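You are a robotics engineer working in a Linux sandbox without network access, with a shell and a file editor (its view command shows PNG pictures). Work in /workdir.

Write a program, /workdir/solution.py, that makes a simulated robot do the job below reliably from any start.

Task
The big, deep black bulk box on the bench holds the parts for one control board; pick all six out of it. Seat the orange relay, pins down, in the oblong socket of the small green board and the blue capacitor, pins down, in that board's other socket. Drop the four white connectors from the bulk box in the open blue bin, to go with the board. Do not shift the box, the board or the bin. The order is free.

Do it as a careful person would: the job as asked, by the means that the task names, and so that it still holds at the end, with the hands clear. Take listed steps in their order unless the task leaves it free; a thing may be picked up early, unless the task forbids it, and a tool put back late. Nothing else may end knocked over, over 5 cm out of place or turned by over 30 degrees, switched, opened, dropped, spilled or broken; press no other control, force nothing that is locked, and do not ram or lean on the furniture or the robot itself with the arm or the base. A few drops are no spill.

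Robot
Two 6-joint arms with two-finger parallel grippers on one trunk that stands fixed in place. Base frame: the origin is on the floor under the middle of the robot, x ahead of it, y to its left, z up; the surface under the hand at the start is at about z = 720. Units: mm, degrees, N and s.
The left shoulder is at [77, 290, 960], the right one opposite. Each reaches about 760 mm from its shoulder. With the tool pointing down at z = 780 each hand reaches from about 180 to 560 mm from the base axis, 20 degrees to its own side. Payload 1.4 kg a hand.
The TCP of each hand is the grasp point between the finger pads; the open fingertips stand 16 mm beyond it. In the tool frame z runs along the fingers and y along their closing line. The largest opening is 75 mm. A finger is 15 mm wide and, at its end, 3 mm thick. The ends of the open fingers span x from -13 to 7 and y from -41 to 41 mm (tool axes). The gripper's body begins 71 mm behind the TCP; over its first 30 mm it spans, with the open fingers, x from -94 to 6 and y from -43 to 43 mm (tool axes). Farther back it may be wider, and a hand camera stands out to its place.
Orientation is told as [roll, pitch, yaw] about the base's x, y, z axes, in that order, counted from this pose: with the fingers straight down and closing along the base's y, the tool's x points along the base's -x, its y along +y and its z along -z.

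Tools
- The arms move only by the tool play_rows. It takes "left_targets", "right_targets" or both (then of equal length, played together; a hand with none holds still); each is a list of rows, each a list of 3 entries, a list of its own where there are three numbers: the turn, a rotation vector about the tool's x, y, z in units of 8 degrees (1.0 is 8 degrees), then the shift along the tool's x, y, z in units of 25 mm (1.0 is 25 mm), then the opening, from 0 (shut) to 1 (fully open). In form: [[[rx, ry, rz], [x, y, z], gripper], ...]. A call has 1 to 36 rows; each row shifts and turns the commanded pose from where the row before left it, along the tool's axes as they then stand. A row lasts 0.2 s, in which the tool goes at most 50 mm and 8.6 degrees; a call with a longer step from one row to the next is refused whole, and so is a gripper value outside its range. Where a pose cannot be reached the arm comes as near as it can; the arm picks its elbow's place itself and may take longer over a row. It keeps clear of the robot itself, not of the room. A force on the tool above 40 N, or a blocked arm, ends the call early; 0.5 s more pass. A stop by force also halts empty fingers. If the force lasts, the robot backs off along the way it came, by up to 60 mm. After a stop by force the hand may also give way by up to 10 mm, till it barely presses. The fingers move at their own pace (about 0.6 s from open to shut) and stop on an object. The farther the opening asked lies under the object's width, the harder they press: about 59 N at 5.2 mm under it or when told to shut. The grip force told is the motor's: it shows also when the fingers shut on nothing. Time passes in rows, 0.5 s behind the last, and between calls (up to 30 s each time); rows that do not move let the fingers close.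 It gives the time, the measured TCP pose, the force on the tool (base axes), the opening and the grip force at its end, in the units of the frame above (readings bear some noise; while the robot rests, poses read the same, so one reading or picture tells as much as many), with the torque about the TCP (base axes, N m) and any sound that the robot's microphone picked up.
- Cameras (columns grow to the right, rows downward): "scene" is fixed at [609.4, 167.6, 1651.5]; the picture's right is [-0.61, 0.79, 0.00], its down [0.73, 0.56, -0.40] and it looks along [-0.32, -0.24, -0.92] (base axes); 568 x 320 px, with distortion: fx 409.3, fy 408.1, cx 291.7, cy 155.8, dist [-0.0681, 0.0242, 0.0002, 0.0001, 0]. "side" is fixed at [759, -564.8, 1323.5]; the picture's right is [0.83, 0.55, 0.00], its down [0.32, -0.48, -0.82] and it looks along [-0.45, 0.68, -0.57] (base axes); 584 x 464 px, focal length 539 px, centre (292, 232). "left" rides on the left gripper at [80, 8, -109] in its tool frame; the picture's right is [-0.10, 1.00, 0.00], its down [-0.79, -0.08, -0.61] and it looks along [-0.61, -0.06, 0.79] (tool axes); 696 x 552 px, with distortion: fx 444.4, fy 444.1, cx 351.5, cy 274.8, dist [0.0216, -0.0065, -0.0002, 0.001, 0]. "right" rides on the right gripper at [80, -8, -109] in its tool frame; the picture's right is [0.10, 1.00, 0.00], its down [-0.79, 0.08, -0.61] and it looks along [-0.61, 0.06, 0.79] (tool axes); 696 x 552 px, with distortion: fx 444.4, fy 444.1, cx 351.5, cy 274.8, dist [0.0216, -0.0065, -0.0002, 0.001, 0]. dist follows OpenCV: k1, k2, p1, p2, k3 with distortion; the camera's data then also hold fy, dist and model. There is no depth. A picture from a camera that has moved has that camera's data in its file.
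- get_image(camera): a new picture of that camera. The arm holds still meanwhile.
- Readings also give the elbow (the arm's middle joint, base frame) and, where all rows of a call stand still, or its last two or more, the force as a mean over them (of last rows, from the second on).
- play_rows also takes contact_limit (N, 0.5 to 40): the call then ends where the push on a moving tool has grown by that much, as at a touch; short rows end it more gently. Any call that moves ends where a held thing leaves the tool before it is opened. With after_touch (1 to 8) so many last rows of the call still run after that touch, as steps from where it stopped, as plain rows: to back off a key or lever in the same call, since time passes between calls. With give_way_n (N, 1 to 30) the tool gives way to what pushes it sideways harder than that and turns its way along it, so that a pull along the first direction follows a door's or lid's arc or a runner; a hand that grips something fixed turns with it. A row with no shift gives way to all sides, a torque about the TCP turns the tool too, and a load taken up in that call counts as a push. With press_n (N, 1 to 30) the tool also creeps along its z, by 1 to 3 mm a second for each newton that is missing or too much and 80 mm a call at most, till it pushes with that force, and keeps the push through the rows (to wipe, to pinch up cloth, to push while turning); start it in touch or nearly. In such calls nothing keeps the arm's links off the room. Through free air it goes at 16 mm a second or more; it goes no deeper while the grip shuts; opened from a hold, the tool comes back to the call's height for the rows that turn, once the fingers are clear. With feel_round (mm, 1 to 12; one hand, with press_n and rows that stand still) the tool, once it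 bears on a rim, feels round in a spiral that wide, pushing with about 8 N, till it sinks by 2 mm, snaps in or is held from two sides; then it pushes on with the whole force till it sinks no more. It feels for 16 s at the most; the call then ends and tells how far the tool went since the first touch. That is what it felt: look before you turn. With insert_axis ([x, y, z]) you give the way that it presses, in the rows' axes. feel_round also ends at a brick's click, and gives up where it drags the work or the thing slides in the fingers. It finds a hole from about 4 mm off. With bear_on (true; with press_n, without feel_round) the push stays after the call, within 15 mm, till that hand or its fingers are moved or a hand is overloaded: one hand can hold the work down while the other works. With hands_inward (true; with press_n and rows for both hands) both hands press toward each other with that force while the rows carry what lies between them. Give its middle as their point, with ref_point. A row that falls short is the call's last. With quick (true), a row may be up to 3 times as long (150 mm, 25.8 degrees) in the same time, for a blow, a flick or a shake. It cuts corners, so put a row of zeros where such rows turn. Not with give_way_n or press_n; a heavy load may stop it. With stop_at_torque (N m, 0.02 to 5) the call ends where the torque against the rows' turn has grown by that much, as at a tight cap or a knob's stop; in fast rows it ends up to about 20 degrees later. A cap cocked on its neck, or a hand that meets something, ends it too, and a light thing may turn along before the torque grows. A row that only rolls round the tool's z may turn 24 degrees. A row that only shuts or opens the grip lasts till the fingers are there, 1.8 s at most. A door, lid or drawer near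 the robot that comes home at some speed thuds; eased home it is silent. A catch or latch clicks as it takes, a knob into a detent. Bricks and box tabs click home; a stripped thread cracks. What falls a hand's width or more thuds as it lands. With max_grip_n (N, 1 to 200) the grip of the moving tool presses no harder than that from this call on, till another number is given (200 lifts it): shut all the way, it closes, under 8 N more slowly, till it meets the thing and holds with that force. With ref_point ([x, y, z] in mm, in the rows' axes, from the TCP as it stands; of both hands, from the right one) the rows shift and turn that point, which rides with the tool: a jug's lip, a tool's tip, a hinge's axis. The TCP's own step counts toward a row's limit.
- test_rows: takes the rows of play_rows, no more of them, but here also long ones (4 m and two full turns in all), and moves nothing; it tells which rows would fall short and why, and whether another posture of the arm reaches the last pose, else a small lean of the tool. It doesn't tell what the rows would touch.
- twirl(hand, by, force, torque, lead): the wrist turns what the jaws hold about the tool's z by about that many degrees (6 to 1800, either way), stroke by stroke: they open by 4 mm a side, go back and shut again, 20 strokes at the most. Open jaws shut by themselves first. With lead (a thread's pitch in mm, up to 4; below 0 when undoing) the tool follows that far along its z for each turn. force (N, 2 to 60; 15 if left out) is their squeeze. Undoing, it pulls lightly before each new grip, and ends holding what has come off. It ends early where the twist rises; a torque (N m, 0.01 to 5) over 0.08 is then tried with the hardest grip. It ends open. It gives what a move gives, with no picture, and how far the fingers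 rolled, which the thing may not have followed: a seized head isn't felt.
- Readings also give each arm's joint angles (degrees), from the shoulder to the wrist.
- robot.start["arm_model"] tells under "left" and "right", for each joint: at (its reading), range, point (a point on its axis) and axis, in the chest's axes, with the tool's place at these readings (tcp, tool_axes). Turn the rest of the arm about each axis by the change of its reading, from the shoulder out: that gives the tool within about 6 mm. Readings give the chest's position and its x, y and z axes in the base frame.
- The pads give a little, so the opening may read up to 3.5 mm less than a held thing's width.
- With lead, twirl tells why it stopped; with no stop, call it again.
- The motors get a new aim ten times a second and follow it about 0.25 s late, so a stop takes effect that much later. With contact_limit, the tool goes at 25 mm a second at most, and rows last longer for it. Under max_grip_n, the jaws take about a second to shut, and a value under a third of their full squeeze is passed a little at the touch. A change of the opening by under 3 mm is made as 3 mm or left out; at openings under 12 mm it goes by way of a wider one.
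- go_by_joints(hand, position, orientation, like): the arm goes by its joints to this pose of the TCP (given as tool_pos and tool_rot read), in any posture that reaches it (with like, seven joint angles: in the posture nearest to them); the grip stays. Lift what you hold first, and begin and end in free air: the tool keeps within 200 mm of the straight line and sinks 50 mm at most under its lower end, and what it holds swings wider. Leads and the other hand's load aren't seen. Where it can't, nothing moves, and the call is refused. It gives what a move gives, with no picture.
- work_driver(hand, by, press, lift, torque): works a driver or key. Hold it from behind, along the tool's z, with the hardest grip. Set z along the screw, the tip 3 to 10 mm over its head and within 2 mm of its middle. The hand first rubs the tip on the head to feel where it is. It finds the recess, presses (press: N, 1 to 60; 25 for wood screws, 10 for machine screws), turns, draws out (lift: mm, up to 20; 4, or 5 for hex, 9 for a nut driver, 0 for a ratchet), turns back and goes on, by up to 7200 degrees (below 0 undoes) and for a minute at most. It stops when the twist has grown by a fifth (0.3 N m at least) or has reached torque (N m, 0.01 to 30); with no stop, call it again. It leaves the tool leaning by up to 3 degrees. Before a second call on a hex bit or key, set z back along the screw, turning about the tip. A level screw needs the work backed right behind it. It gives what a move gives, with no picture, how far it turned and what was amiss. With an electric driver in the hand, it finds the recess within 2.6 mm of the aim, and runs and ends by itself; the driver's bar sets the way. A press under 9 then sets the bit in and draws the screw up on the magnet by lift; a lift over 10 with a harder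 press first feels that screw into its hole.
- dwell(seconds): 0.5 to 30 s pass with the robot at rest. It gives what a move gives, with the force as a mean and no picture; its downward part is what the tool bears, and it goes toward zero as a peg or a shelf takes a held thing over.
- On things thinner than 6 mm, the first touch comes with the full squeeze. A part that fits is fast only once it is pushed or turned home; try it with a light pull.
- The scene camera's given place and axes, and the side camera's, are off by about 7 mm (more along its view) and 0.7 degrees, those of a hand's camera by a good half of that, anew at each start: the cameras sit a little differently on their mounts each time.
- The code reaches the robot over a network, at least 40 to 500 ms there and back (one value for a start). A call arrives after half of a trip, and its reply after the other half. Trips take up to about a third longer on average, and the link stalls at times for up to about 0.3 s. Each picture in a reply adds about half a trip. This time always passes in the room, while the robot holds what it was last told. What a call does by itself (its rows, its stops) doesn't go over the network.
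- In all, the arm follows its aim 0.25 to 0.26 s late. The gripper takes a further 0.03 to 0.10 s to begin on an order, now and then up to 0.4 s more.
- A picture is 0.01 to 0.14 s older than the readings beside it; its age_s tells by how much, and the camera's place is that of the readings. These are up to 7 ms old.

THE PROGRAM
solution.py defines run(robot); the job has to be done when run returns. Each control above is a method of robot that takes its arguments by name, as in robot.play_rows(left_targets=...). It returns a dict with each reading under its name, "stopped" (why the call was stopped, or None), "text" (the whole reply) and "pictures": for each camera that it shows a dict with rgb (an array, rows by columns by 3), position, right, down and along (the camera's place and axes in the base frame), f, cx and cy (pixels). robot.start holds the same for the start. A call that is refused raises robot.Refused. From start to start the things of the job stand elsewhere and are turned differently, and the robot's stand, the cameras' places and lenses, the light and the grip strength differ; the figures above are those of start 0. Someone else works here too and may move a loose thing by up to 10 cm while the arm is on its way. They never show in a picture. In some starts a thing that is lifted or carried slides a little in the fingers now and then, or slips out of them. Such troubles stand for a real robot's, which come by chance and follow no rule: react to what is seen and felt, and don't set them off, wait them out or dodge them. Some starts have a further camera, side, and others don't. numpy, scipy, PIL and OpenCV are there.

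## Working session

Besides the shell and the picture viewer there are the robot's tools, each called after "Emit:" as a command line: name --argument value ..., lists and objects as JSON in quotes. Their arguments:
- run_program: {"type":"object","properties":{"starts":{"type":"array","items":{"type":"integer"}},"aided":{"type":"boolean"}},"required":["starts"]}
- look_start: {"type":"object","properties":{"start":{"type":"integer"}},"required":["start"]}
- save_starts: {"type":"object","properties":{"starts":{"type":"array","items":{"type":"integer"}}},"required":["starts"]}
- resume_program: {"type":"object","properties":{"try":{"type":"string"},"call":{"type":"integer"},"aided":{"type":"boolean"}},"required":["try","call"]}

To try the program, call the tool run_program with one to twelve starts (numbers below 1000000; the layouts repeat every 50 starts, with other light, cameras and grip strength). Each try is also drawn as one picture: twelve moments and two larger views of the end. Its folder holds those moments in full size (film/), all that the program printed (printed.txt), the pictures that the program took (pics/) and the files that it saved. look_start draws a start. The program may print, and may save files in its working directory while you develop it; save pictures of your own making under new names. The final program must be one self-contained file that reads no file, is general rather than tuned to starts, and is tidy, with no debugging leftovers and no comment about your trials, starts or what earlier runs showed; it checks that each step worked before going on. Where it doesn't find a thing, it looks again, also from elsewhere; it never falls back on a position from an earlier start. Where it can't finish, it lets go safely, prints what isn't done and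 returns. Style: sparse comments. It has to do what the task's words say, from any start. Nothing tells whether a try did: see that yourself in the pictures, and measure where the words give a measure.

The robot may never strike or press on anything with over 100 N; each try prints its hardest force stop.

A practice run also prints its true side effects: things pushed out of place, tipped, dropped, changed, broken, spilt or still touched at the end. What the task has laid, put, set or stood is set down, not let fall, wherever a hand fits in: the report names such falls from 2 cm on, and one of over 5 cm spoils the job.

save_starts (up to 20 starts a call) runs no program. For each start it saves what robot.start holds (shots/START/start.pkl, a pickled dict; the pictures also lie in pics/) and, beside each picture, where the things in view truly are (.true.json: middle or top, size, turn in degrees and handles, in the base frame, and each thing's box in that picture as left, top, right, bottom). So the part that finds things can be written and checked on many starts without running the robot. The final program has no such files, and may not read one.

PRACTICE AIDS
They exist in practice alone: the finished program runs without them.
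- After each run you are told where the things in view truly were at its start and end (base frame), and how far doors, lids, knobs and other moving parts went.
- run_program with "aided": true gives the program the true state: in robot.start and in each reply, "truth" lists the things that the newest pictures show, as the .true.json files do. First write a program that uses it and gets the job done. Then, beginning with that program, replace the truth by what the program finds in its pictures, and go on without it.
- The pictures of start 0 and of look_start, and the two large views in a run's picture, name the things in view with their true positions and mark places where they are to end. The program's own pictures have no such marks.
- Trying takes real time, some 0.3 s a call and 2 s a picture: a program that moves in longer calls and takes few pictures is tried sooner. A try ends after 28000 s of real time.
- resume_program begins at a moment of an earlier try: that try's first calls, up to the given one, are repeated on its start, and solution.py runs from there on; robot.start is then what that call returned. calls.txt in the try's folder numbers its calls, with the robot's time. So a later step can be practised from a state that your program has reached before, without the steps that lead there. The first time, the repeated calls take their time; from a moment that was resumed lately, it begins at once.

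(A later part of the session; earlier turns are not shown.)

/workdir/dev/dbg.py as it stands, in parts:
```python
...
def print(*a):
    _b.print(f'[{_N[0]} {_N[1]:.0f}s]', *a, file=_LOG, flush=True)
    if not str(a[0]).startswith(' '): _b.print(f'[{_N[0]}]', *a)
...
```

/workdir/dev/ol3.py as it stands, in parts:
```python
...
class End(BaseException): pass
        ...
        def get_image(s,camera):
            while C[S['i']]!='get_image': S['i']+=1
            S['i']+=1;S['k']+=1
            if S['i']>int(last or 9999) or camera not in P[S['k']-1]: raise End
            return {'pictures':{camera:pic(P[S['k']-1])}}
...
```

View /tmp/a.png

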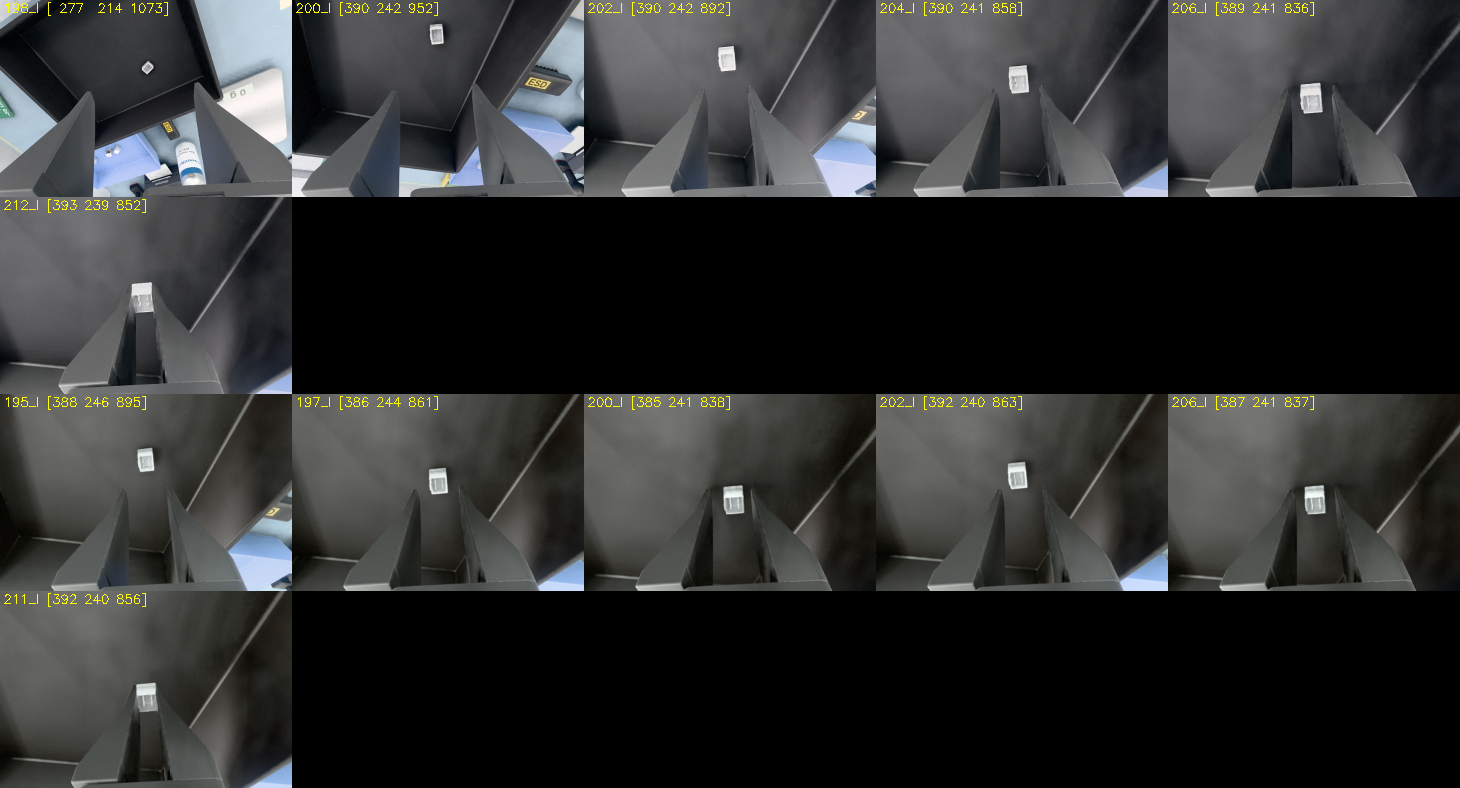

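```bash
cd /workdir; ls; ls dev; wc -l solution.py dev/src/*.py; ls -d tries/* 2>/dev/null | tail -20
```

```text
dev
pics
runs
shots
solution.py
start0
an.py
ba.pkl
ba.py
bc.py
be.py
build.sh
bx.py
bxv.py
cb.py
common.py
cov.py
crop.py
crop2.py
crop3.py
crop4.py
cv.py
cz.py
cz2.py
cz3.py
dbg.py
e.py
ed.py
em.py
en.py
fg.py
fr.py
geo.py
gm.py
gr.py
gs.py
gt.py
gx.py
hg.py
hs.py
inj.py
ins.py
ins2.py
lastb.py
lg.sh
low.py
mf.sh
ol.py
ol2.py
ol3.py
old
pc.py
pl.py
pv.py
rb.py
rec.py
res.py
rm.py
rp.py
slip.py
sol.py
solution_043.py
solution_050.py
src
src_012
src_019
src_020
src_021
src_023
src_025
src_040
src_048
t1.py
t10.py
t11.py
t12.py
t13.py
t14.py
t15.py
t16.py
t17.py
t18.py
t2.py
t3.py
t4.py
t5.py
t6.py
t7.py
t8.py
t9.py
tc.py
tg.py
trk.py
v.py
vis0.py
vm.py
wall.py
wb.py
x1.py
x2.py
x3.py
  1354 solution.py
    61 dev/src/1_geo.py
    77 dev/src/2_kinds.py
   256 dev/src/3_vis.py
    45 dev/src/4_chain.py
   238 dev/src/5_scene.py
    66 dev/src/6_arm.py
   126 dev/src/7_plan.py
   346 dev/src/8_hand.py
   139 dev/src/9_job.py
  2708 total
```

```bash
cd /workdir; cat dev/src/7_plan.py
```

```text
@functools.lru_cache
def gripper_points(opening):
    """Points along the gripper's edges, and the room to keep around each."""
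    finger = [[(x, y + opening / 2, z) for x, y in ((a, 0), (a, thick), (b, thick), (b, 0))]
              for z, a, b, thick in [*FINGER_SECTIONS[:2], (-21, -41, 6, 12), (-27, -87, 6, 15), (-55, -87, 6, 26)]]
    body = [[(-94, -y, z), (-94, y, z), (6, y, z), (6, -y, z)] for z, y in ((-71, 45), (-100, 60), (-190, 45))]
    camera = [[(x, -y, -122 - z), (x, y, -122 - z), (x, y, z - 122), (x, -y, z - 122)]
              for x, y, z in ((6, 15, 8), (76, 15, 8), (76, 28, 20), (116, 28, 20))]
    lines = []
    for rings in (np.array(finger), np.array(finger) * [1, -1, 1], np.array(body), np.array(camera)):
        pairs = np.concatenate([np.stack([rings, np.roll(rings, 1, axis=1)], 2), np.stack([rings[1:], rings[:-1]], 2)])
        lines += [np.linspace(a, b, int(norm(a - b) / (6 + norm(a + b) / 20)) + 2) for a, b in pairs.reshape(-1, 2, 3)]
    points = np.unique(np.concatenate(lines).round(1), axis=0)
    return points, np.minimum(1 + 0.08 * norm(points - PINCH, axis=1), 8)


def tip_height(tool, opening=14):
    return apply(tool, block((12, opening + 6), TIP, TIP))[:, 2].min()


def grasps(kind, T, gaps):
    """The ways to pinch a resting part: a cost, the tool's pose, the part's width between the pads, and the opening."""
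    if kind is not CAPACITOR:
        sides = [(T[:3, i], kind.size[i]) for i in (0, 1) if abs(T[2, i]) < 0.7]
    elif abs(T[2, 2]) < 0.7:
        sides = [(np.cross(Z, T[:3, 2]), kind.size[0])]
    else:
        sides = [(turn(Z * yaw) @ X, kind.size[0]) for yaw in range(0, 180, 15)]
    skews = {CONNECTOR: (0, -18, 18, -36, 36), RELAY: (0, -15, 15), CAPACITOR: (0,)}[kind]
    corners = apply(T, kind.corners)
    floor = corners[:, 2].min()
    depth = max(corners[:, 2].max() - 12.5, floor + 4)
    for (across, size), flip, skew in itertools.product(sides, (0, 180), skews):
        heading = turn(Z * (angle_about(Z, Y, across) + flip + skew))
        width = round(np.ptp(corners @ heading @ Y)) if skew else size
        cocking = 1 / 3 if kind is CONNECTOR else width / 18  # a rolled or skewed hand may hold a part awry
        for lean, roll in itertools.product((0, 8, 16, 24, 34, 42, -10, -22), range(-24, 25, 6)):
            tool = pose(apply(T, kind.middle), heading @ turn(X * roll)) @ pose(3 * Z, turn(-Y * lean) @ DOWN) @ pose(-PINCH)
            for gap in gaps:
                lift = max(depth - tip_height(tool), floor + 1.5 - tip_height(tool, width + gap))
                yield (abs(roll) + 1.5 * abs(skew)) * cocking + (GAP - gap) / 2, raised(tool, lift), width, width + gap


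def squared(kind, hold):
    """A part's pose in tool axes once the fingers have drawn it to their middle and square to their pads."""
    across = hold[1, :3] * (1, 1, 0) if kind is CAPACITOR else hold[1, :3].round()
    hold = turned(np.degrees(np.cross(hold[:3, :3] @ across / norm(across), Y)), PINCH) @ hold
    return pose(-Y * apply(hold, kind.middle)) @ hold


class Planner:
    """Weighs tool poses by reach, room and sight. The tool goes to and from each straight from above."""

    def __init__(self, scene, but=None, care=1.0):
        self.scene, self.care = scene, care
        solids = [solid((2000, 2000), 0, scene.bench), TRUNK]
        if scene.board.T is not None:  # furniture may stand beyond the board's end of the bench
            edge = apply(scene.board.T, BOARD.corners)[:, 1].min() - 30
            solids.append(solid((2000, 400), 0, scene.bench + 85, (0, min(edge, -280) - 200)))
        if scene.bin.T is not None:  # tall things may stand at the back of the bench
            solids.append(solid((400, 2000), 0, scene.bench + 160, (scene.bin.middle[0] + 240, 0)))
        self.into, self.half = map(np.array, zip(*[(pose(-middle), half) for middle, half in solids], *scene.blocks(but)))

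    def room(self, points):
        local = points @ self.into[:, :3, :3].transpose(0, 2, 1) + self.into[:, None, :3, 3]
        return norm((abs(local) - self.half[:, None]).clip(0), axis=2).min(axis=0)

    def strain(self, tool, bend=37):
        """A cost that grows towards the joints' limits and a stretched elbow."""
        q = self.scene.joints(tool, 1)
        spare = np.r_[q - self.scene.chain.range[:, 0] - 4, self.scene.chain.range[:, 1] - q - 4, q[2] - bend]
        return np.exp(-spare / 5).sum() if spare.min() > 0 else np.inf

    def above(self, tool):
        return raised(tool, max(self.scene.bench + CARRY - tool[2, 3], 0))

    def spare_room(self, tool, opening):
        points, margins = gripper_points(opening)
        return (self.room(apply(tool, points)) - self.care * margins).min()

    def roomiest(self, tool, opening):
        """The tool pose, or one a little aside if that has more room."""
        options = [pose((x, y, 0)) @ tool for x in (0, -10, 10) for y in (0, -10, 10)]
        return max(options, key=lambda option: min(round(self.spare_room(option, opening)), 8))

    def cost(self, tool, opening):
        cost = self.strain(tool) + 10 * (1 + tool[2, 2])
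        if cost == np.inf:
            return cost
        room = self.spare_room(tool, opening)
        if room < 0:
            return np.inf
        return cost + np.exp(-room / 3) + self.strain(self.above(tool), 27)

    def hidden(self, tool, point):
        """Whether something stands between the camera and a point, given in tool axes."""
        ray = np.linspace(self.scene.mount[:3, 3], point, 60)
        return self.room(apply(tool, ray[norm(ray - point, axis=1) > 35])).min() < 5

    def cheapest(self, options, opening, limit=np.inf):
        """The best of the tool poses, each given with a cost of its own, and its whole cost."""
        best = None
        for extra, tool in sorted(options, key=lambda o: o[0] + 10 * o[1][2, 2]):
            if extra + 10 * (1 + tool[2, 2]) >= limit - 0.2:
                break
            cost = extra + self.cost(tool, opening)
            if cost < limit:
                best, limit = tool, cost
        return best, np.inf if best is None else limit

    def transfer(self, part, releases, limit=np.inf):
        """The best grasp of a part, in its own axes, for one of the releases that suit that hold."""
        best, T, costs = None, part.T, []
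        for cost, tool, width, opening in grasps(part.kind, T, (GAP, round(5 + 6 * self.care))):
            cost += 2 * sum(norm(nudge_of(inv(tool) @ miss)) < 20 for miss in part.misses)
            cost += self.cost(tool, opening) if cost < limit else 0
            if cost < limit:
                costs.append((cost + 3 * self.hidden(tool, PINCH), tool, width, opening))
        for cost, tool, width, opening in sorted(costs, key=lambda c: c[0]):
            if cost < limit:
                cost += self.cheapest(releases(squared(part.kind, inv(tool) @ T)), width + GAP, limit - cost)[1]
                if cost < limit:
                    best, limit = (inv(T) @ tool, width, opening), cost
        return best, np.inf if best is None else limit
```

```bash
cd /workdir; cat dev/src/8_hand.py
```

```text
class Hand(Arm):
    """An arm with its camera: finds, picks and places parts. hold is the held part's pose in tool axes."""

    def __init__(self, robot, side):
        super().__init__(robot, side)
        self.held = self.hold = self.gripped = self.picked_at = self.last_place = None
        self.looked_from, self.swing = self.q, 0
        first = robot.start["pictures"][side]
        self.told_mount, self.cast = inv(self.aim) @ told_pose(first), colour_cast(first)
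        with contextlib.suppress(Setback):
            self.play(self.q + eased(10) * (self.REST - self.q))
        self.scene = Scene(self.chain, find_mount([View(p, self.cast) for p in (first, self.picture())], self.told_mount))
        look = self.take_in(first)
        for thing in (self.scene.board, self.scene.box, self.scene.bin):
            look.find_large(thing)
        self.scene.bin.forget()

    @property
    def tool(self):
        return self.scene.tool(self.q)

    def picture(self):
        return self.robot.get_image(camera=self.side)["pictures"][self.side]

    def look(self):
        look = self.take_in(self.picture())
        self.q = look.q
        return look

    def take_in(self, picture):
        view, q = View(picture, self.cast), self.chain.inverse(told_pose(picture) @ inv(self.told_mount))
        view.mask_gripper(self.scene.mount, self.width)
        travel, self.looked_from, shields = norm(q - self.looked_from), q, []
        if self.held:
            self.check_hold(view, self.scene.tool(q) @ self.scene.mount)
            shields = [(inv(self.hold @ pose(self.held.kind.middle)) @ self.scene.mount, self.held.kind.size / 2 + 0.7)]
        return Look(self.scene, view, q, travel, shields)

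    def check_hold(self, view, camera):
        """Notice a part that has left the fingers, and follow one that has visibly slid in them."""
        kind, mount = self.held.kind, self.scene.mount
        if self.width < EMPTY:
            raise Setback(f"the {kind.name} slipped out")
        if kind is CONNECTOR:
            return
        level = turn(Y * angle_about(Y, self.gripped[:3, 2], Z)) @ self.gripped[:3, :3]
        blocks = [(into @ camera, half) for into, half in self.scene.blocks(grown=3)]
        kept, slid = (Fit(view, kind, inv(mount) @ self.gripped, own_axes(level, sigmas), (reach, 12, 6, 4, 3, 2, 2), blocks)
                      for sigmas, reach in (((1, 0.2, 0.3, 0.3, 0.05, 0.3), 12), ((3, 0.3, 2, 1, 6, 1), 24)))
        before, after = (view.project(apply(T, kind.corners)) for T in (inv(mount) @ self.gripped, slid.T))
        if slid.quality > max(kept.quality + 0.2, 0.75) and norm(after - before, axis=1).mean() > 4:
            self.gripped = self.hold = mount @ slid.T
        elif kept.quality > 0.7:
            self.hold = mount @ kept.T

    def line(self, tool, pace=15, learn=0.7):
        start = self.scene.tool(self.goal)
        step = nudge_of(inv(start) @ tool)
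        count = 4 + max(norm(step[:3]) / pace, norm(step[3:]) / 3)
        self.play([self.scene.joints(start @ nudge(s)) for s in step * eased(count)], learn)

    def rise(self):
        tool, planner = self.scene.tool(self.goal), Planner(self.scene)
        if tool[2, 3] < self.scene.bench + CARRY - 8:
            self.line(planner.above(planner.roomiest(raised(tool, 8), round(self.width))))

    def travel(self, q):
        """Go to these joint angles by a way that stays over all things."""
        self.rise()
        planner = Planner(self.scene)
        path = self.goal + eased(4 + (abs(q - self.goal) / (4, 4, 5, 6, 6, 7)).max()) * (q - self.goal)
        self.play([self.scene.joints(planner.above(self.scene.tool(p))) for p in path])

    def run_up(self, tool, learn=0.5):
        """Come to a pose with each joint's friction taken up the way that it turns in a descent."""
        q, high = self.scene.joints(tool), self.scene.joints(raised(tool, 8))
        back = high - 1.5 * self.FRICTION * np.sign(q - high + 0.1)
        self.play([*(self.goal + eased(2) * (back - self.goal)), back, *np.linspace(back, q, 5)[1:]], learn)

    def heading(self, point):
        return turn(Z * angle_about(Z, X, point - self.chain.point[0]))

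    def look_from(self, tool):
        if tool is not None:
            self.rise()
            self.opening = self.opening if self.held else OPEN
            self.travel(self.scene.joints(tool))
        return self.look()

    def survey(self, point, swing=0, farthest=360):
        """Look at a point from high up, turned by swing about the upright through it."""
        planner, options, heading = Planner(self.scene), [], self.heading(point) @ turn(Z * swing)
        for lean, distance in itertools.product(range(-20, 50, 5), range(farthest, 270, -40)):
            sight = self.scene.mount[:3, 3] + distance * turn(-24 * Y) @ Z
            tool = planner.above(pose(point, heading @ turn(-Y * lean) @ DOWN) @ pose(-sight))
            over_trunk = max(TRUNK[:, 0].sum() + 20 - (tool @ self.scene.mount)[0, 3], 0)
            options.append(((farthest - distance + over_trunk) / 35 + 5 * planner.hidden(tool, sight), tool))
        return self.look_from(planner.cheapest(options, OPEN)[0])

    def sweep(self, box):
        """Yield looks into the box: first at its middle, then at the parts of its floor that have shown least."""
        look = self.survey(apply(box, Z * FLOOR), self.swing)
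        yield look
        planner, blocks = Planner(self.scene), self.scene.blocks()
        spots = apply(box, [(x, y, 10) for x in range(-108, 109, 12) for y in range(-126, 127, 12)])
        places = apply(box, list(itertools.product(range(-90, 111, 50), range(-120, 121, 60), (CARRY + 15, CARRY + 70))))
        tools = [pose(place, self.heading(place) @ turn(-Y * lean) @ turn(Z * spin) @ DOWN)
                 for place, lean, spin in itertools.product(places, (-10, 5, 20), range(-105, 106, 35))]
        tools = [self.tool] + [tool for tool in tools if planner.cost(tool, OPEN) < 3]
        shown = np.array([look.view.sees(apply(inv(camera), spots), [(into @ camera, half) for into, half in blocks])
                          for camera in np.array(tools) @ self.scene.mount])
        best, weights = 0, np.ones(len(spots))
        for _ in range(5):
            weights[shown[best]] /= 30
            best = np.argmax(shown @ weights)
            yield self.look_from(tools[best])

    def search(self, thing):
        """Yield looks for a thing: at any hint of it, into the box, and all over the bench."""
        scene, base = self.scene, np.append(self.chain.point[0, :2], self.scene.bench)
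        farthest = 440 if thing.kind is BOX else 360

        def at_hint():
            for swing in (0, 40, -40):
                hint, thing.hint = thing.hint, None
                if hint is not None:
                    yield self.survey(hint, swing, farthest)

        yield from at_hint()
        if thing.kind.small and scene.box.T is not None:
            yield from self.sweep(scene.box.T)
        for reach, angle in ((470, 25), (330, 45), (330, 10), (580, 40), (580, 10)):
            yield self.survey(base + turn(-Z * np.sign(base[1]) * angle) @ X * reach, self.swing, farthest)
            yield from at_hint()
        self.swing = wrap(self.swing + 40, 120)
        raise Missing(f"no {thing.kind.name} is to be found")

    def find(self, *things):
        """Make sure that these large things are all known."""
        searches = {thing: self.search(thing) for thing in things}
        while thing := next((t for t in things if t.T is None), None):
            next(searches[thing]).find_large(thing)

    def spot_parts(self, look, wanted=None):
        """Find missing parts in their sockets, the box and the bin; failing that, one of the wanted kind anywhere."""
        def missing():
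            return [t for t in self.scene.parts if t.kind is kind and t.T is None and t is not self.held]

        for kind in (RELAY, CAPACITOR, CONNECTOR):
            if kind in SOCKETS and missing():
                look.find_seated(*missing())
            if missing():
                look.find_small(missing())
            if kind is wanted and missing() and not self.scene.loose(kind):
                look.find_small(missing()[:1], anywhere=True)

    def find_part(self, kind):
        """Make sure that a part of this kind is known, not counting connectors in the bin."""
        search = self.search(max(self.scene.parts, key=lambda t: (t.kind is kind, t.hint is not None)))
        while not self.scene.loose(kind):
            self.spot_parts(next(search), kind)
        self.last_place = self.scene.loose(kind)[0].middle

    def pick(self, part, grasp, width, opening):
        planned = part.T
        part.misses.append(planned @ grasp)

        def target(height):
            last, look = part.T, self.look()
            if part.T is None and part.kind is CONNECTOR and not height:  # it hardly shows in the fingers' shadow
                part.T = last
            self.spot_parts(look)
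            if part.T is None or norm(nudge_of(inv(planned) @ part.T)) > 25:
                raise Setback(f"the {part.kind.name} is not where it was")
            if Planner(self.scene, part, 0.3).spare_room(part.T @ grasp, opening) < 0:
                raise Setback(f"there is no room by the {part.kind.name}")
            return raised(part.T @ grasp, height)

        self.rise()
        self.opening = 55
        self.travel(self.scene.joints(Planner(self.scene).above(planned @ grasp)))
        entry, self.opening = target(55), opening
        self.line(Planner(self.scene).roomiest(entry, opening))
        self.line(target(22))
        for attempt in range(4):
            hover = target(22)
            if attempt or norm((hover - self.tool)[:2, 3]) > 1.5:
                self.run_up(hover)
            self.line(part.T @ grasp, 6)
            miss = apply(self.tool, PINCH) - apply(target(0), PINCH)
            if norm(miss[:2]) < 3 and -3 < miss[2] < 2 + attempt / 2:
                return self.close_on(part, width)
            self.line(raised(part.T @ grasp, 22))
        raise Setback(f"the fingers miss the {part.kind.name}")

    def close_on(self, part, width):
        """Meet the part gently and squeeze hard only in the air, lest it be flicked away or levered against the floor."""
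        for force in (6, 20):
            with contextlib.suppress(Setback):  # a part that turns square may lose touch for a moment
                self.grip(0, force)
        if not max(part.kind.size.min() - 3, width - 14) < self.width < width + 4:
            part.forget()
            raise Setback(f"the fingers do not hold the {part.kind.name}")
        self.held, self.picked_at = part, self.tool
        self.gripped = self.hold = squared(part.kind, inv(self.tool) @ part.T)
        part.T, part.hint, part.misses = None, None, []
        self.line(raised(self.scene.tool(self.goal), 12), 6)
        self.grip(0)
        self.look()

    def lose_hold(self):
        self.last_place = self.held.hint = np.append(apply(self.tool, PINCH)[:2], self.scene.bench)
        self.held = None

    def let_go(self, gap=GAP):
        self.lose_hold()
        self.grip(self.width + gap + 2)
        self.line(raised(self.scene.tool(self.goal), 30), 8, 0)
        self.spot_parts(self.look())

    def seats(self, kind, hold):
        socket = self.scene.board.T @ SOCKETS[kind]
        return [(0, socket @ pose(R=turn(Z * yaw)) @ inv(hold)) for yaw in range(0, 360, 180 if kind is RELAY else 20)]

    def seated(self, kind):
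        """Whether the part is seen to stand upright in its socket."""
        self.find(self.scene.board)
        self.find_part(kind)
        if self.scene.board.T is None:
            raise Setback("the board is not where it was")
        T = inv(self.scene.board.T @ SOCKETS[kind]) @ self.scene.loose(kind)[0].T
        aligned = kind is CAPACITOR or abs(T[1, 0]) < 0.15
        return aligned and T[2, 2] > 0.99 and norm(apply(T, kind.middle) - kind.middle) < 2.8

    def carry_over(self, thing, releases):
        """Bring the held part over its best release at a thing; gives its pose there in the thing's axes."""
        for care in (1, 1, 0.7, 0.4):
            self.find(self.scene.box, thing)
            planner, planned = Planner(self.scene, care=care), thing.T
            tool = planner.cheapest(releases(self.hold), round(self.width) + GAP)[0]
            if tool is not None:
                place = inv(planned) @ tool @ self.hold
                self.travel(self.scene.joints(planner.above(tool)))
                self.look()
                if thing.T is not None and norm(nudge_of(inv(planned) @ thing.T)) < 10:
                    return place
        raise Setback(f"there is no way to the {thing.kind.name}")

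    def insert(self):
        part, board = self.held, self.scene.board
        seat = self.carry_over(board, functools.partial(self.seats, part.kind))

        def target(height):
            return raised(board.T @ aim @ inv(self.hold), height)

        def misfit():
            self.look()
            if not board.fresh:
                raise Setback("the board is not where it was")
            return nudge_of(inv(board.T @ aim) @ self.tool @ self.hold)

        # The camera is least sure of distances, so later tries vary along its line of sight.
        for tries, offset in enumerate((0, -0.6, 0.8, -1.5, 1.8, -2.4)):
            aim = seat @ pose(offset * np.cross(self.hold[1, :3], Z))
            self.line(target(35), 10, 0.7 * (self.tool[2, 3] > target(35)[2, 3]))
            misfit()
            self.line(target(RIM + 12))
            misfit()
            for attempt in range(14):
                self.run_up(target(RIM + 2), 0.7 if attempt == 1 else 0.35)
                allowed = (0.75 if part.kind is RELAY else 0.45) + 0.05 * attempt
                if norm((self.tool - target(0))[:2, 3]) < allowed + 0.3 and norm(misfit()[:2]) < allowed:
                    break
            for height in (1, -2):
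                self.line(target(height), 3, 0)
                error = misfit()
                if norm(error[:2]) > (2 if error[2] > RIM / 2 else 4):
                    break
                if error[2] < RIM / 3 + 0.2 * tries:
                    return self.let_go()
        raise Setback(f"the {part.kind.name} does not enter its socket")

    def drops(self, taken, hold):
        """Tool poses that hold a connector just over the bin's floor, away from the spots that are taken."""
        scene, base = self.scene, self.chain.point[0]
        spots = apply(scene.bin.T, [(x, y, FLOOR) for x in range(-68, 69, 17) for y in range(-38, 39, 19)])
        spots = [p for p in spots if all(norm((spot - p)[:2]) > 28 for spot in taken)]
        for spot in sorted(spots, key=lambda p: norm(p - base))[:20:2]:
            heading = self.heading(spot)
            for lean, spin in itertools.product((0, 12, 24, 36, 48), (0, -45, 45, -90, 90)):
                tool = pose(spot, heading @ turn(-Y * lean) @ turn(Z * spin) @ DOWN) @ pose(-apply(hold, CONNECTOR.middle))
                lowest = min(tip_height(tool), apply(tool @ hold, CONNECTOR.corners)[:, 2].min())
                for fall in (4, 14, 30):
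                    release = raised(tool, spot[2] + fall - lowest)
                    camera = (release @ scene.mount)[:3, 3]
                    if camera[2] > scene.bench + BOX.size[2] + 30 or not scene.box.covers(camera, 30):
                        yield fall / 6, release

    def stands(self, kind, near, slants, hold):
        """Tool poses that set a part on a free spot of the box's floor, the nearer to a point the better.

        From a small slant the part rocks upright; from a large one it lies down, with room beyond its top end.
        """
        scene = self.scene
        spots = apply(scene.box.T, [(x, y, FLOOR) for x in range(-50, 51, 25) for y in range(-69, 70, 23)])
        spots = [p for p in spots if all(norm((t.middle - p)[:2]) > 36 for t in scene.known() if t.kind.small)]
        gripper, margins = gripper_points(OPEN / 2)
        for slant in slants:
            rest = pose(R=turn(slant * hold[1, :3])) @ pose(-kind.middle)
            rest = raised(rest, -apply(rest, kind.corners)[:, 2].min())
            if (apply(rest @ inv(hold), gripper)[:, 2] < margins / 2).any():
                continue
            for R, spot in itertools.product([turn(Z * yaw) for yaw in range(0, 360, 20)], spots):
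                if abs(slant) < 45 or R @ rest[:3, 2] * (1, 1, 0) @ (scene.box.middle - spot) > 45:
                    cost = abs(slant) / 6 + max(norm((spot - near)[:2]) - 430, 0) / 20
                    yield cost, pose(spot, R) @ rest @ inv(hold)

    def put_into(self, container, releases):
        """Lower the held part into the box or the bin and let it go; gives the spot."""
        place = self.carry_over(container, releases)
        place = container.T @ place
        for height in (25, 0):
            self.line(raised(place @ inv(self.hold), height), 8)
            self.look()
        if norm((self.tool @ self.hold - place)[:3, 3]) > 15:
            raise Setback(f"the hand does not get down into the {container.kind.name}")
        self.let_go()
        return place[:3, 3]

    def undo_pick(self):
        self.travel(self.scene.joints(Planner(self.scene).above(self.picked_at)))
        self.line(raised(self.picked_at, 2), 8)
        self.let_go(6)

    def withdraw(self):
        """After a setback: open the fingers unless they hold a part, and rise."""
        for _ in range(3):
            if self.held and self.width < EMPTY:
                self.lose_hold()
            with contextlib.suppress(Setback):
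                if not self.held and self.opening < 25:
                    self.grip(max(self.width + 10, 25))
                self.rise()
                return self.look()
```

```bash
cd /workdir; ls runs | tail -15; sed -n 160,200p runs/050_start624/calls.txt | cut -c1-200; cat dev/src/6_arm.py; cat dev/src/9_job.py
```

```text
047_start519
048_start519
049_start519
050_start624
050_start625
050_start626
050_start627
050_start628
050_start629
050_start630
050_start631
050_start632
050_start633
050_start634
050_start635
160 285.7 s play_rows
161 289.5 s play_rows
162 293.3 s play_rows
163 293.4 s get_image
164 296.7 s play_rows
165 296.8 s get_image
166 300.6 s play_rows
167 300.7 s get_image
168 303.3 s play_rows
169 303.4 s get_image
170 305.7 s play_rows
171 305.8 s get_image
172 308.5 s play_rows
173 308.6 s get_image
174 311.5 s play_rows
175 312.9 s play_rows
176 314.7 s play_rows
177 316.1 s play_rows
178 316.2 s get_image
179 319.1 s play_rows
180 323.1 s play_rows
181 323.2 s get_image
182 327.1 s play_rows
183 327.2 s get_image
184 329.4 s play_rows
185 329.5 s get_image
186 331.2 s play_rows
187 333.4 s play_rows
188 333.5 s get_image
189 336.9 s play_rows
190 341.1 s play_rows
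191 346.0 s play_rows
192 346.1 s get_image
193 352.3 s play_rows
194 352.4 s get_image
195 355.0 s play_rows
196 355.1 s get_image
197 357.4 s play_rows
198 357.5 s get_image
199 360.1 s play_rows
200 360.2 s get_image
class Setback(Exception):
    """A step did not work out."""


class Missing(Setback):
    """A search from all viewpoints was in vain."""


class Arm:
    """Moves one arm along paths of joint readings, making up for the joints' friction and droop."""

    FRICTION = np.array([0.25, 0.75, 0.65, 0.5, 0.35, 0.28])
    REST = np.array([-10.0, 13, 94, 73, 90, 0])

    def __init__(self, robot, side):
        self.robot, self.side, start = robot, side, robot.start
        self.chain = Chain(start["arm_model"][side], np.array(start["chest position"], float))
        self.read(start)
        self.goal, self.aim, self.opening = self.q, self.chain.forward(self.q), OPEN
        self.lead, self.droop = np.zeros(6), np.zeros(6)

    def read(self, reply):
        position, angles, self.width = (reply[f"{self.side}_{key}"] for key in ("tool_pos", "tool_rot", "gripper_width"))
        self.q = self.chain.inverse(pose(position, Rotation.from_euler("xyz", angles, degrees=True).as_matrix() @ DOWN))

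    def rows_through(self, aims):
        """The rows that take the commanded pose through these poses."""
        for aim in aims:
            parts = 2
            while parts > 1:
                step = nudge_of(inv(self.aim) @ aim)
                parts = np.ceil(max(norm(step[:3]) / 48, norm(step[3:]) / 8.2, 1))
                self.aim = self.aim @ nudge(step / parts)
                yield [(step[3:] / parts / 8).tolist(), (step[:3] / parts / 25).tolist(), self.opening / OPEN]

    def play(self, path, learn=0.7, **options):
        """Follow the path; learn is the share of the last stop's error that is taken as droop on the way."""
        aims, correction = [], learn * (self.goal - self.q) / len(path)
        for q in path:
            self.lead = np.clip(self.lead + 5 * (q - self.goal), -self.FRICTION, self.FRICTION)
            self.goal, self.droop = q, self.droop + correction
            aims.append(self.chain.forward(q + self.droop + self.lead))
        rows, before = self.rows_through(aims + aims[-1:]), self.aim
        while batch := list(itertools.islice(rows, 36)):
            try:
                reply = self.robot.play_rows(**{f"{self.side}_targets": batch}, **options)
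            except self.robot.Refused as refusal:
                self.halt(before, refusal)
            self.read(reply)
            if reply["stopped"]:
                self.halt(self.chain.forward(self.q), reply["stopped"])
            before = self.aim

    def halt(self, aim, reason):
        self.goal, self.aim, self.lead, self.droop = self.q, aim, np.zeros(6), np.zeros(6)
        raise Setback(reason)

    def grip(self, opening, force=200):
        self.opening = float(min(opening, OPEN))
        self.play([self.goal] * 3, learn=0, max_grip_n=force)


def eased(count):
    return (1 - np.cos(np.linspace(0, np.pi, int(count) + 1)[1:, None])) / 2


class Job:
    """The right hand places the parts; either hand first moves those that it cannot take as they rest."""

    UPRIGHT, LYING = (0, -12, 12, -23, 23), (-90, 90, -112, 112, -132, 132)

    def __init__(self, robot):
        self.right, self.left = Hand(robot, "right"), Hand(robot, "left")
        self.active, self.seated, self.binned, self.reasons = self.right, set(), [], {}

    def use(self, hand, kind=None):
        """Give the bench over to this hand, which is to look for a kind of part where the other one last had it."""
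        if hand is not self.active:
            self.active.travel(Arm.REST)
            for part in hand.scene.parts:
                if part.kind is kind:
                    part.hint = self.active.last_place
            self.active = hand
        hand.find(hand.scene.box)

    def fetch(self, kind, destination, releases, care, limit=np.inf):
        """Pick the part of this kind that is easiest to bring to one of the releases, if any is easy enough."""
        hand, best = self.active, None
        hand.find(destination)
        hand.find_part(kind)
        if not all(hand.scene.box.covers(part.middle) for part in hand.scene.loose(kind)):
            hand.find(hand.scene.box, hand.scene.bin)
        hand.find(hand.scene.box, destination)
        for part in hand.scene.loose(kind):
            plan, cost = Planner(hand.scene, part, care).transfer(part, releases, limit)
            if plan:
                best, limit = (part, *plan), cost
        if best:
            for part in (self.left if hand is self.right else self.right).scene.loose(kind):
                part.forget()
            hand.pick(*best)
        return bool(best)

    def stands(self, kind, slants):
        return functools.partial(self.active.stands, kind, self.right.chain.point[0], slants)

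    def restage(self, kind, care):
        """Stand a part where the right hand gets at it better, or else lay it where it can be stood up."""
        for hand, slants in ((self.left, self.UPRIGHT), (self.right, self.UPRIGHT),
                             (self.right, self.LYING), (self.left, self.LYING)):
            self.use(hand, kind)
            if self.fetch(kind, hand.scene.box, self.stands(kind, slants), care, 18 / care ** 5):
                return hand.put_into(hand.scene.box, self.stands(kind, self.UPRIGHT + self.LYING))
        raise Setback(f"no hand gets at the {kind.name}")

    def seat(self, kind, care):
        hand = self.right
        if hand.seated(kind):
            self.seated.add(kind)
        elif self.fetch(kind, hand.scene.board, functools.partial(hand.seats, kind), care, 7 / care ** 2):
            hand.insert()
        else:
            self.restage(kind, care)

    def drop(self, care):
        hand = self.right
        drops = functools.partial(hand.drops, self.binned)
        if self.fetch(CONNECTOR, hand.scene.bin, drops, care, 11 / care ** 2):
            self.binned.append(hand.put_into(hand.scene.bin, drops))
        else:
            self.restage(CONNECTOR, care)

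    def recover(self):
        """After a setback: get clear, and put back a part that is still held."""
        hand = self.active
        ways = (lambda: hand.put_into(hand.scene.box, self.stands(hand.held.kind, self.UPRIGHT + self.LYING)),
                hand.undo_pick, hand.let_go)
        hand.withdraw()
        for put_back in ways:
            if hand.held:
                with contextlib.suppress(Setback):
                    put_back()
                hand.withdraw()

    def to_do(self, kind):
        return 4 - len(self.binned) if kind is CONNECTOR else int(kind not in self.seated)

    def work_on(self, kind):
        attempts = 0
        while self.to_do(kind) and attempts < 9:
            before, care = self.to_do(kind), 0.89 ** attempts
            try:
                self.use(self.right, kind)
                self.drop(care) if kind is CONNECTOR else self.seat(kind, care)
            except Setback as setback:
                self.reasons[kind] = str(setback)
                self.recover()
                if isinstance(setback, Missing) and self.active is self.right:
                    return
            attempts = attempts + 1 if self.to_do(kind) == before else 0

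    def order(self):
        """The socket nearer to the box comes first, for a load near the bench's edge may rock the board."""
        scene = self.right.scene
        self.right.find(scene.board)
        return sorted(SOCKETS, key=lambda kind: -(scene.board.T @ SOCKETS[kind])[1, 3])

    def review(self):
        """Look over the work again, and take back what is seen not to hold."""
        hand, scene = self.right, self.right.scene
        self.use(hand)
        for thing in (scene.box, scene.bin):
            hand.find(thing)
            hand.spot_parts(hand.survey(thing.middle, hand.swing))
        hand.find(scene.bin)
        inside = [t.middle for t in scene.known() if t.kind is CONNECTOR and scene.bin.covers(t.middle)]
        self.binned = max(self.binned, inside, key=len)[:max(4 - len(scene.loose(CONNECTOR)), 0)]
        hand.find(scene.board)
        hand.spot_parts(hand.survey(scene.board.middle))
        for kind in list(self.seated):
            self.seated.remove(kind)
            if hand.seated(kind):
                self.seated.add(kind)

    def work(self):
        kinds = RELAY, CAPACITOR, CONNECTOR
        for _ in range(3):
            with contextlib.suppress(Setback):
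                self.use(self.right)
                for kind in self.order():
                    self.work_on(kind)
            self.work_on(CONNECTOR)
            with contextlib.suppress(Setback):
                self.review()
            if not any(map(self.to_do, kinds)):
                break
        with contextlib.suppress(Setback):
            self.active.travel(Arm.REST)
        for kind in filter(self.to_do, kinds):
            reason = self.reasons.get(kind, "it could not be confirmed")
            print(f"Not done: {self.to_do(kind)} x {kind.name} not in place ({reason}).")


def run(robot):
    Job(robot).work()
```

```bash
cd /workdir; cat dev/src/1_geo.py dev/src/2_kinds.py dev/src/4_chain.py; cat dev/build.sh
```

```text
"""Seat the relay and the capacitor on the control board and put the connectors in the bin.

The hand cameras fit outline models of the things. A filter uses these fits to learn how each arm's
readings err, so that every grasp and insertion is steered by what the camera sees. Units: mm, degrees.
"""
import contextlib
import functools
import itertools

import cv2
import numpy as np
from scipy import ndimage
from scipy.spatial.transform import Rotation

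X, Y, Z = np.eye(3)
norm, inv = np.linalg.norm, np.linalg.inv


def turn(vector):
    """Rotation matrix of a rotation vector in degrees."""
    return cv2.Rodrigues(np.radians(np.asarray(vector, float)))[0]


def turn_of(R):
    return Rotation.from_matrix(R[:3, :3]).as_rotvec(degrees=True)


def pose(p=(0, 0, 0), R=np.eye(3)):
    T = np.eye(4)
    T[:3, :3], T[:3, 3] = R, p
    return T


def raised(T, height):
    return pose(Z * height) @ T


def turned(vector, about):
    return pose(about, turn(vector)) @ pose(-about)


def nudge(v):
    return pose(v[:3], turn(v[3:]))


def nudge_of(T):
    return np.r_[T[:3, 3], turn_of(T)]


def apply(T, points):
    return np.asarray(points, float) @ T[:3, :3].T + T[:3, 3]


def wrap(angle, period=360):
    return (angle + period / 2) % period - period / 2


def angle_about(axis, a, b):
    return np.degrees(np.arctan2(np.linalg.det([axis, a, b]), a @ b - (a @ axis) * (b @ axis)))


def block(size, low, high, at=(0, 0), bevel=0.0):
    a, b = size[0] / 2, size[1] / 2
    return np.array([[at[0] + i * x, at[1] + j * y, z] for z in {low, high}
                     for x, y in {(a - bevel, b), (a, b - bevel)} for i in (-1, 1) for j in (-1, 1)])


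def drum(radius, low, high, at=(0, 0), sides=24):
    angles = (np.arange(sides) + 0.5) * 2 * np.pi / sides
    return np.array([[at[0] + radius * np.cos(a), at[1] + radius * np.sin(a), z] for z in {low, high} for a in angles])


def solid(size, low, high, at=(0, 0)):
    """A cuboid as its middle and its half sizes."""
    return np.array([[*at, (low + high) / 2], [size[0] / 2, size[1] / 2, (high - low) / 2]])


def tub(size, height, taper):
    return np.r_[block(size, height - 5, height, bevel=4), block(np.subtract(size, taper), 0, 0, bevel=4)]


def walls(size, thick):
    a, b, height = size
    return [s for side in (-0.5, 0.5) for s in (solid((thick, b), 0, height, (side * (a - thick), 0)),
                                                solid((a, thick), 0, height, (0, side * (b - thick))))]


class Kind:
    """A thing's model, with its origin under its middle.

    shapes: convex corner sets, each with weights for the fall of red, green, blue and any colour across its outline.
    base: the corners of the black face that bears the pins.
    """

    def __init__(self, name, size, shapes, solids=None, base=None, corners=None):
        self.name, self.size, self.shapes, self.base = name, np.array(size, float), shapes, base
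        self.small = solids is None
        self.solids = [solid(size, 0, size[2])] if self.small else solids
        self.middle = Z * size[2] / 2
        self.corners = block(size, 0, size[2]) if corners is None else corners


DARK, LIGHT, GREEN, CREASE = (0, -1, 0, 0), (0, 1, 0, 0), (0, 1, -1, 0), (0, 0, 0, 0.3)
WHITE, METAL, ORANGE, BLUE = (1, 0, -0.7, 0.1), (1, 0, -1, 0), (0.8, -0.2, -0.6, 0.05), (-0.4, -0.5, 1, 0.2)
RIM, BOARD_TOP, FLOOR = 6, 8, 4
ROCKING = 3  # a board with a foot over the bench's edge tilts under load
RELAY_SOCKET, CAPACITOR_SOCKET = (-35, 12), (25, 12)

RELAY = Kind("relay", (29, 15, 24), [(block((29.1, 15.1), 4.1, 23.9, bevel=0.9), ORANGE),
                                     (block((28.8, 14.95), 24, 24), CREASE)], base=block((29, 15), 4.1, 4.1))
CAPACITOR = Kind("capacitor", (18, 18, 28), [(np.r_[drum(9.06, 4.2, 27.3), drum(8.2, 3.4, 28)], BLUE),
                                             (drum(7, 28.25, 28.25), METAL)],
                 base=drum(8.2, 3.4, 3.4), corners=drum(9, 0, 28))
CONNECTOR = Kind("connector", (18, 14, 16), [(block((18, 14), 3, 14.5, bevel=0.4), WHITE),
                                             (block((18.4, 14.4), 14.8, 14.8), CREASE)])
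BOX = Kind("box", (240, 280, 85), [(block((241, 281), 84, 84, bevel=4), LIGHT)], walls((244, 284, 85), 8))
BIN = Kind("bin", (210, 150, 50), [(tub((213, 153), 48.5, 12), LIGHT)], walls((212, 152, 50), 8))
BOARD = Kind("board", (130, 90, BOARD_TOP),
             [(block((130.4, 90.6), 7.7, 7.7), GREEN),
              (block((36.95, 23.1), 7.7, BOARD_TOP + RIM, RELAY_SOCKET), DARK),
              (drum(13.42, 7.7, BOARD_TOP + RIM, CAPACITOR_SOCKET, 12), DARK),
              (block((13.7, 11.4), 7.7, 10.3, (19.8, -22)), DARK),
              (block((7.6, 25.3), 7.7, 10.8, (56.8, 0)), DARK)],
             [solid((130, 90), 0, BOARD_TOP), solid((38, 24), 0, BOARD_TOP + RIM, RELAY_SOCKET),
              solid((26, 26), 0, BOARD_TOP + RIM, CAPACITOR_SOCKET)])
SOCKETS = {RELAY: pose((*RELAY_SOCKET, BOARD_TOP)), CAPACITOR: pose((*CAPACITOR_SOCKET, BOARD_TOP))}

TRUNK = solid((200, 900), 0, 905, (30, 0))

# The gripper in tool axes; a finger's y counts from its pad.
OPEN, EMPTY, TIP, PINCH = 75.0, 6.0, 16.0, np.array([-1.0, 0, 10])
GAP, CARRY = 17, 140  # opening beyond a part's width; height of the tool over the bench on its way
DOWN = np.diag([-1.0, 1, -1])
FINGER_EDGES = ([(6, 12.7, -25), (6, 7.7, -12.5), (6, 3.1, 13.9)],
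                [(5, 0, TIP), (-4.7, 0, TIP), (-20, 0, -0.9), (-39.7, 1.5, -22.8)])
FINGER_SECTIONS = np.array([(TIP, -5, 6, 3), (-12.5, -31, 6, 8), (-27, -48, 6, 14), (-55, -48, 6, 25)])  # z, x from, to, y


class Chain:
    """Kinematics of one arm: a swivel, three parallel joints and a two-joint wrist."""

    def __init__(self, model, chest):
        live = [j for j, a in enumerate(model["axis"]) if norm(a) > 0.5]
        self.at, self.range, self.axis, self.point = (
            np.array(model[key], float)[live] for key in ("at", "range", "axis", "point"))
        self.axis /= norm(self.axis, axis=1, keepdims=True)
        self.point += chest
        self.tool = pose(model["tcp"] + chest, turn(turn_of(np.array(model["tool_axes"]).T)))
        along = np.linalg.lstsq(np.c_[self.axis[4], -self.axis[5]], self.point[5] - self.point[4], rcond=None)[0]
        self.wrist = self.point[4] + along[0] * self.axis[4]

    def links(self, q):
        T, out = np.eye(4), []
        for axis, point, angle in zip(self.axis, self.point, q - self.at):
            R = turn(axis * angle)
            T = T @ pose(point - R @ point, R)
            out.append(T)
        return out

    def forward(self, q):
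        return self.links(q)[-1] @ self.tool

    def inverse(self, T, least_bend=0):
        """Joint angles for a tool pose, or for the nearest one that leaves the elbow its least bend."""
        (a1, n, _, _, a5, a6), (p1, p2, p3, p4, _, _) = self.axis, self.point
        move = T @ inv(self.tool)
        wrist = apply(move, self.wrist)
        t1 = angle_about(a1, self.wrist - p1, wrist - p1)
        R, wrist = turn(-t1 * a1) @ move[:3, :3], p1 + turn(-t1 * a1) @ (wrist - p1)
        now = angle_about(a5, n, a6)
        t5 = np.sign(now) * np.degrees(np.arccos(np.clip(n @ R @ a6, -1, 1))) - now
        bend = angle_about(n, turn(t5 * a5) @ a6, R @ a6)
        t6 = angle_about(a6, a5, turn(-t5 * a5) @ turn(-bend * n) @ R @ a5)
        span = wrist - turn(bend * n) @ (self.wrist - p4) - p2
        upper, fore = p3 - p2, p4 - p3
        cos = (span @ span - upper @ upper - fore @ fore) / (2 * norm(upper) * norm(fore))
        now = angle_about(n, upper, fore)
        t3 = np.sign(now) * max(np.degrees(np.arccos(np.clip(cos, -1, 1))), least_bend) - now
        t2 = angle_about(n, upper + turn(t3 * n) @ fore, span)
        middle = self.range.mean(axis=1)
        return middle + wrap(self.at + [t1, t2, t3, bend - t2 - t3, t5, t6] - middle)


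cd /workdir/dev; cat src/*.py > sol.py; cat sol.py $@ > ../solution.py
```

```bash
cd /workdir; cat > solution.py <<'E'
def run(robot):
    r = robot.get_image(camera="scene")
    for t in r["truth"]:
        if "box" in t["name"]:
            print(t["name"], t.get("centre"), t.get("yaw"))
    robot.get_image(camera="side")
    print(robot.start.get("left_ft_force"), robot.start.get("left_tool_pos"))
E
```

```text
(no output)
```

Emit:
resume_program --try "050_start624" --call 173 --aided true

```text
start 624: the program ran to its end; ended at 309 s after 2 calls; force stops 0; side effects: none; picture: runs/051_start624/film.png
truly, at the start (base frame, mm): orange relay middle [360.0, 55.0, 736.0], turned -90.0 degrees; green board relay socket top [340.0, -219.0, 728.0], turned 159.0 degrees; blue capacitor middle [420.0, 55.0, 738.0], turned -90.0 degrees; green board capacitor socket top [284.0, -197.0, 728.0], turned 159.0 degrees; white connector middle [420.0, 150.0, 732.0], turned -70.0 degrees; blue parts bin middle [595.0, -40.0, 745.0], turned -90.0 degrees; white connector middle [425.0, 110.0, 732.0], turned -20.0 degrees; white connector middle [365.0, 150.0, 732.0], turned -90.0 degrees; white connector middle [360.0, 110.0, 732.0], turned -45.0 degrees; black bulk box middle [380.0, 110.0, 762.0], turned 0.0 degrees; green control board middle [312.0, -195.0, 727.0], turned 159.0 degrees; board brush middle [560.0, 130.0, 736.0], turned 0.0 degrees; parts scale tare button middle [554.0, 235.0, 739.0], slid to -0.0 (shut 0.0, open 2.0); sponge middle [580.0, -210.0, 736.0]; flux remover spray button middle [670.0, 135.0, 862.0], slid to -0.0 (shut 0.0, open 3.0); job card middle [400.0, 450.0, 720.0], turned -90.0 degrees
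truly, at the end (base frame, mm): orange relay middle [338.0, -219.0, 740.0], turned -21.0 degrees; green board relay socket top [339.0, -219.0, 728.0], turned 159.0 degrees; blue capacitor middle [284.0, -198.0, 742.0], turned 110.0 degrees; green board capacitor socket top [283.0, -197.0, 728.0], turned 159.0 degrees; white connector middle [420.0, 150.0, 732.0], turned -70.0 degrees; blue parts bin middle [595.0, -40.0, 745.0], turned -90.0 degrees; white connector middle [585.0, -25.0, 733.0], turned -156.0 degrees; white connector middle [586.0, -51.0, 733.0], turned -16.0 degrees; white connector middle [593.0, -110.0, 732.0], turned 85.0 degrees; black bulk box middle [380.0, 110.0, 762.0], turned 0.0 degrees; board brush middle [560.0, 130.0, 736.0], turned 0.0 degrees; parts scale tare button middle [554.0, 235.0, 739.0], slid to -0.0 (shut 0.0, open 2.0); flux remover can middle [670.0, 135.0, 785.0], turned -90.0 degrees; parts scale middle [640.0, 290.0, 729.0], turned -90.0 degrees; flux remover spray button middle [670.0, 135.0, 862.0], slid to -0.0 (shut 0.0, open 3.0); green control board middle [311.0, -195.0, 727.0], turned 159.0 degrees
truly, parts that move: parts scale tare button slides from 0 (shut) to 2 (open) mm: -0 at the start, -0 to -0 on the way, -0 at the end; flux remover spray button slides from 0 (shut) to 3 (open) mm: -0 at the start, -0 to -0 on the way, -0 at the end; print button slides from 0 (shut) to 3 (open) mm: -0 at the start, -0 to -0 on the way, -0 at the end; label printer switch turns from 0 (shut) to 60 (open) degrees: 0 at the start, 0 to 0 on the way, 0 at the end; top cabinet drawer slides from 0 (shut) to 420 (open) mm: 0 at the start, 0 to 0 on the way, 0 at the end
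black bulk box [380.0, 110.0, 762.0] 0.0
[-0.4, 0.1, 1.5] [417.6, 144.9, 742.7]
```

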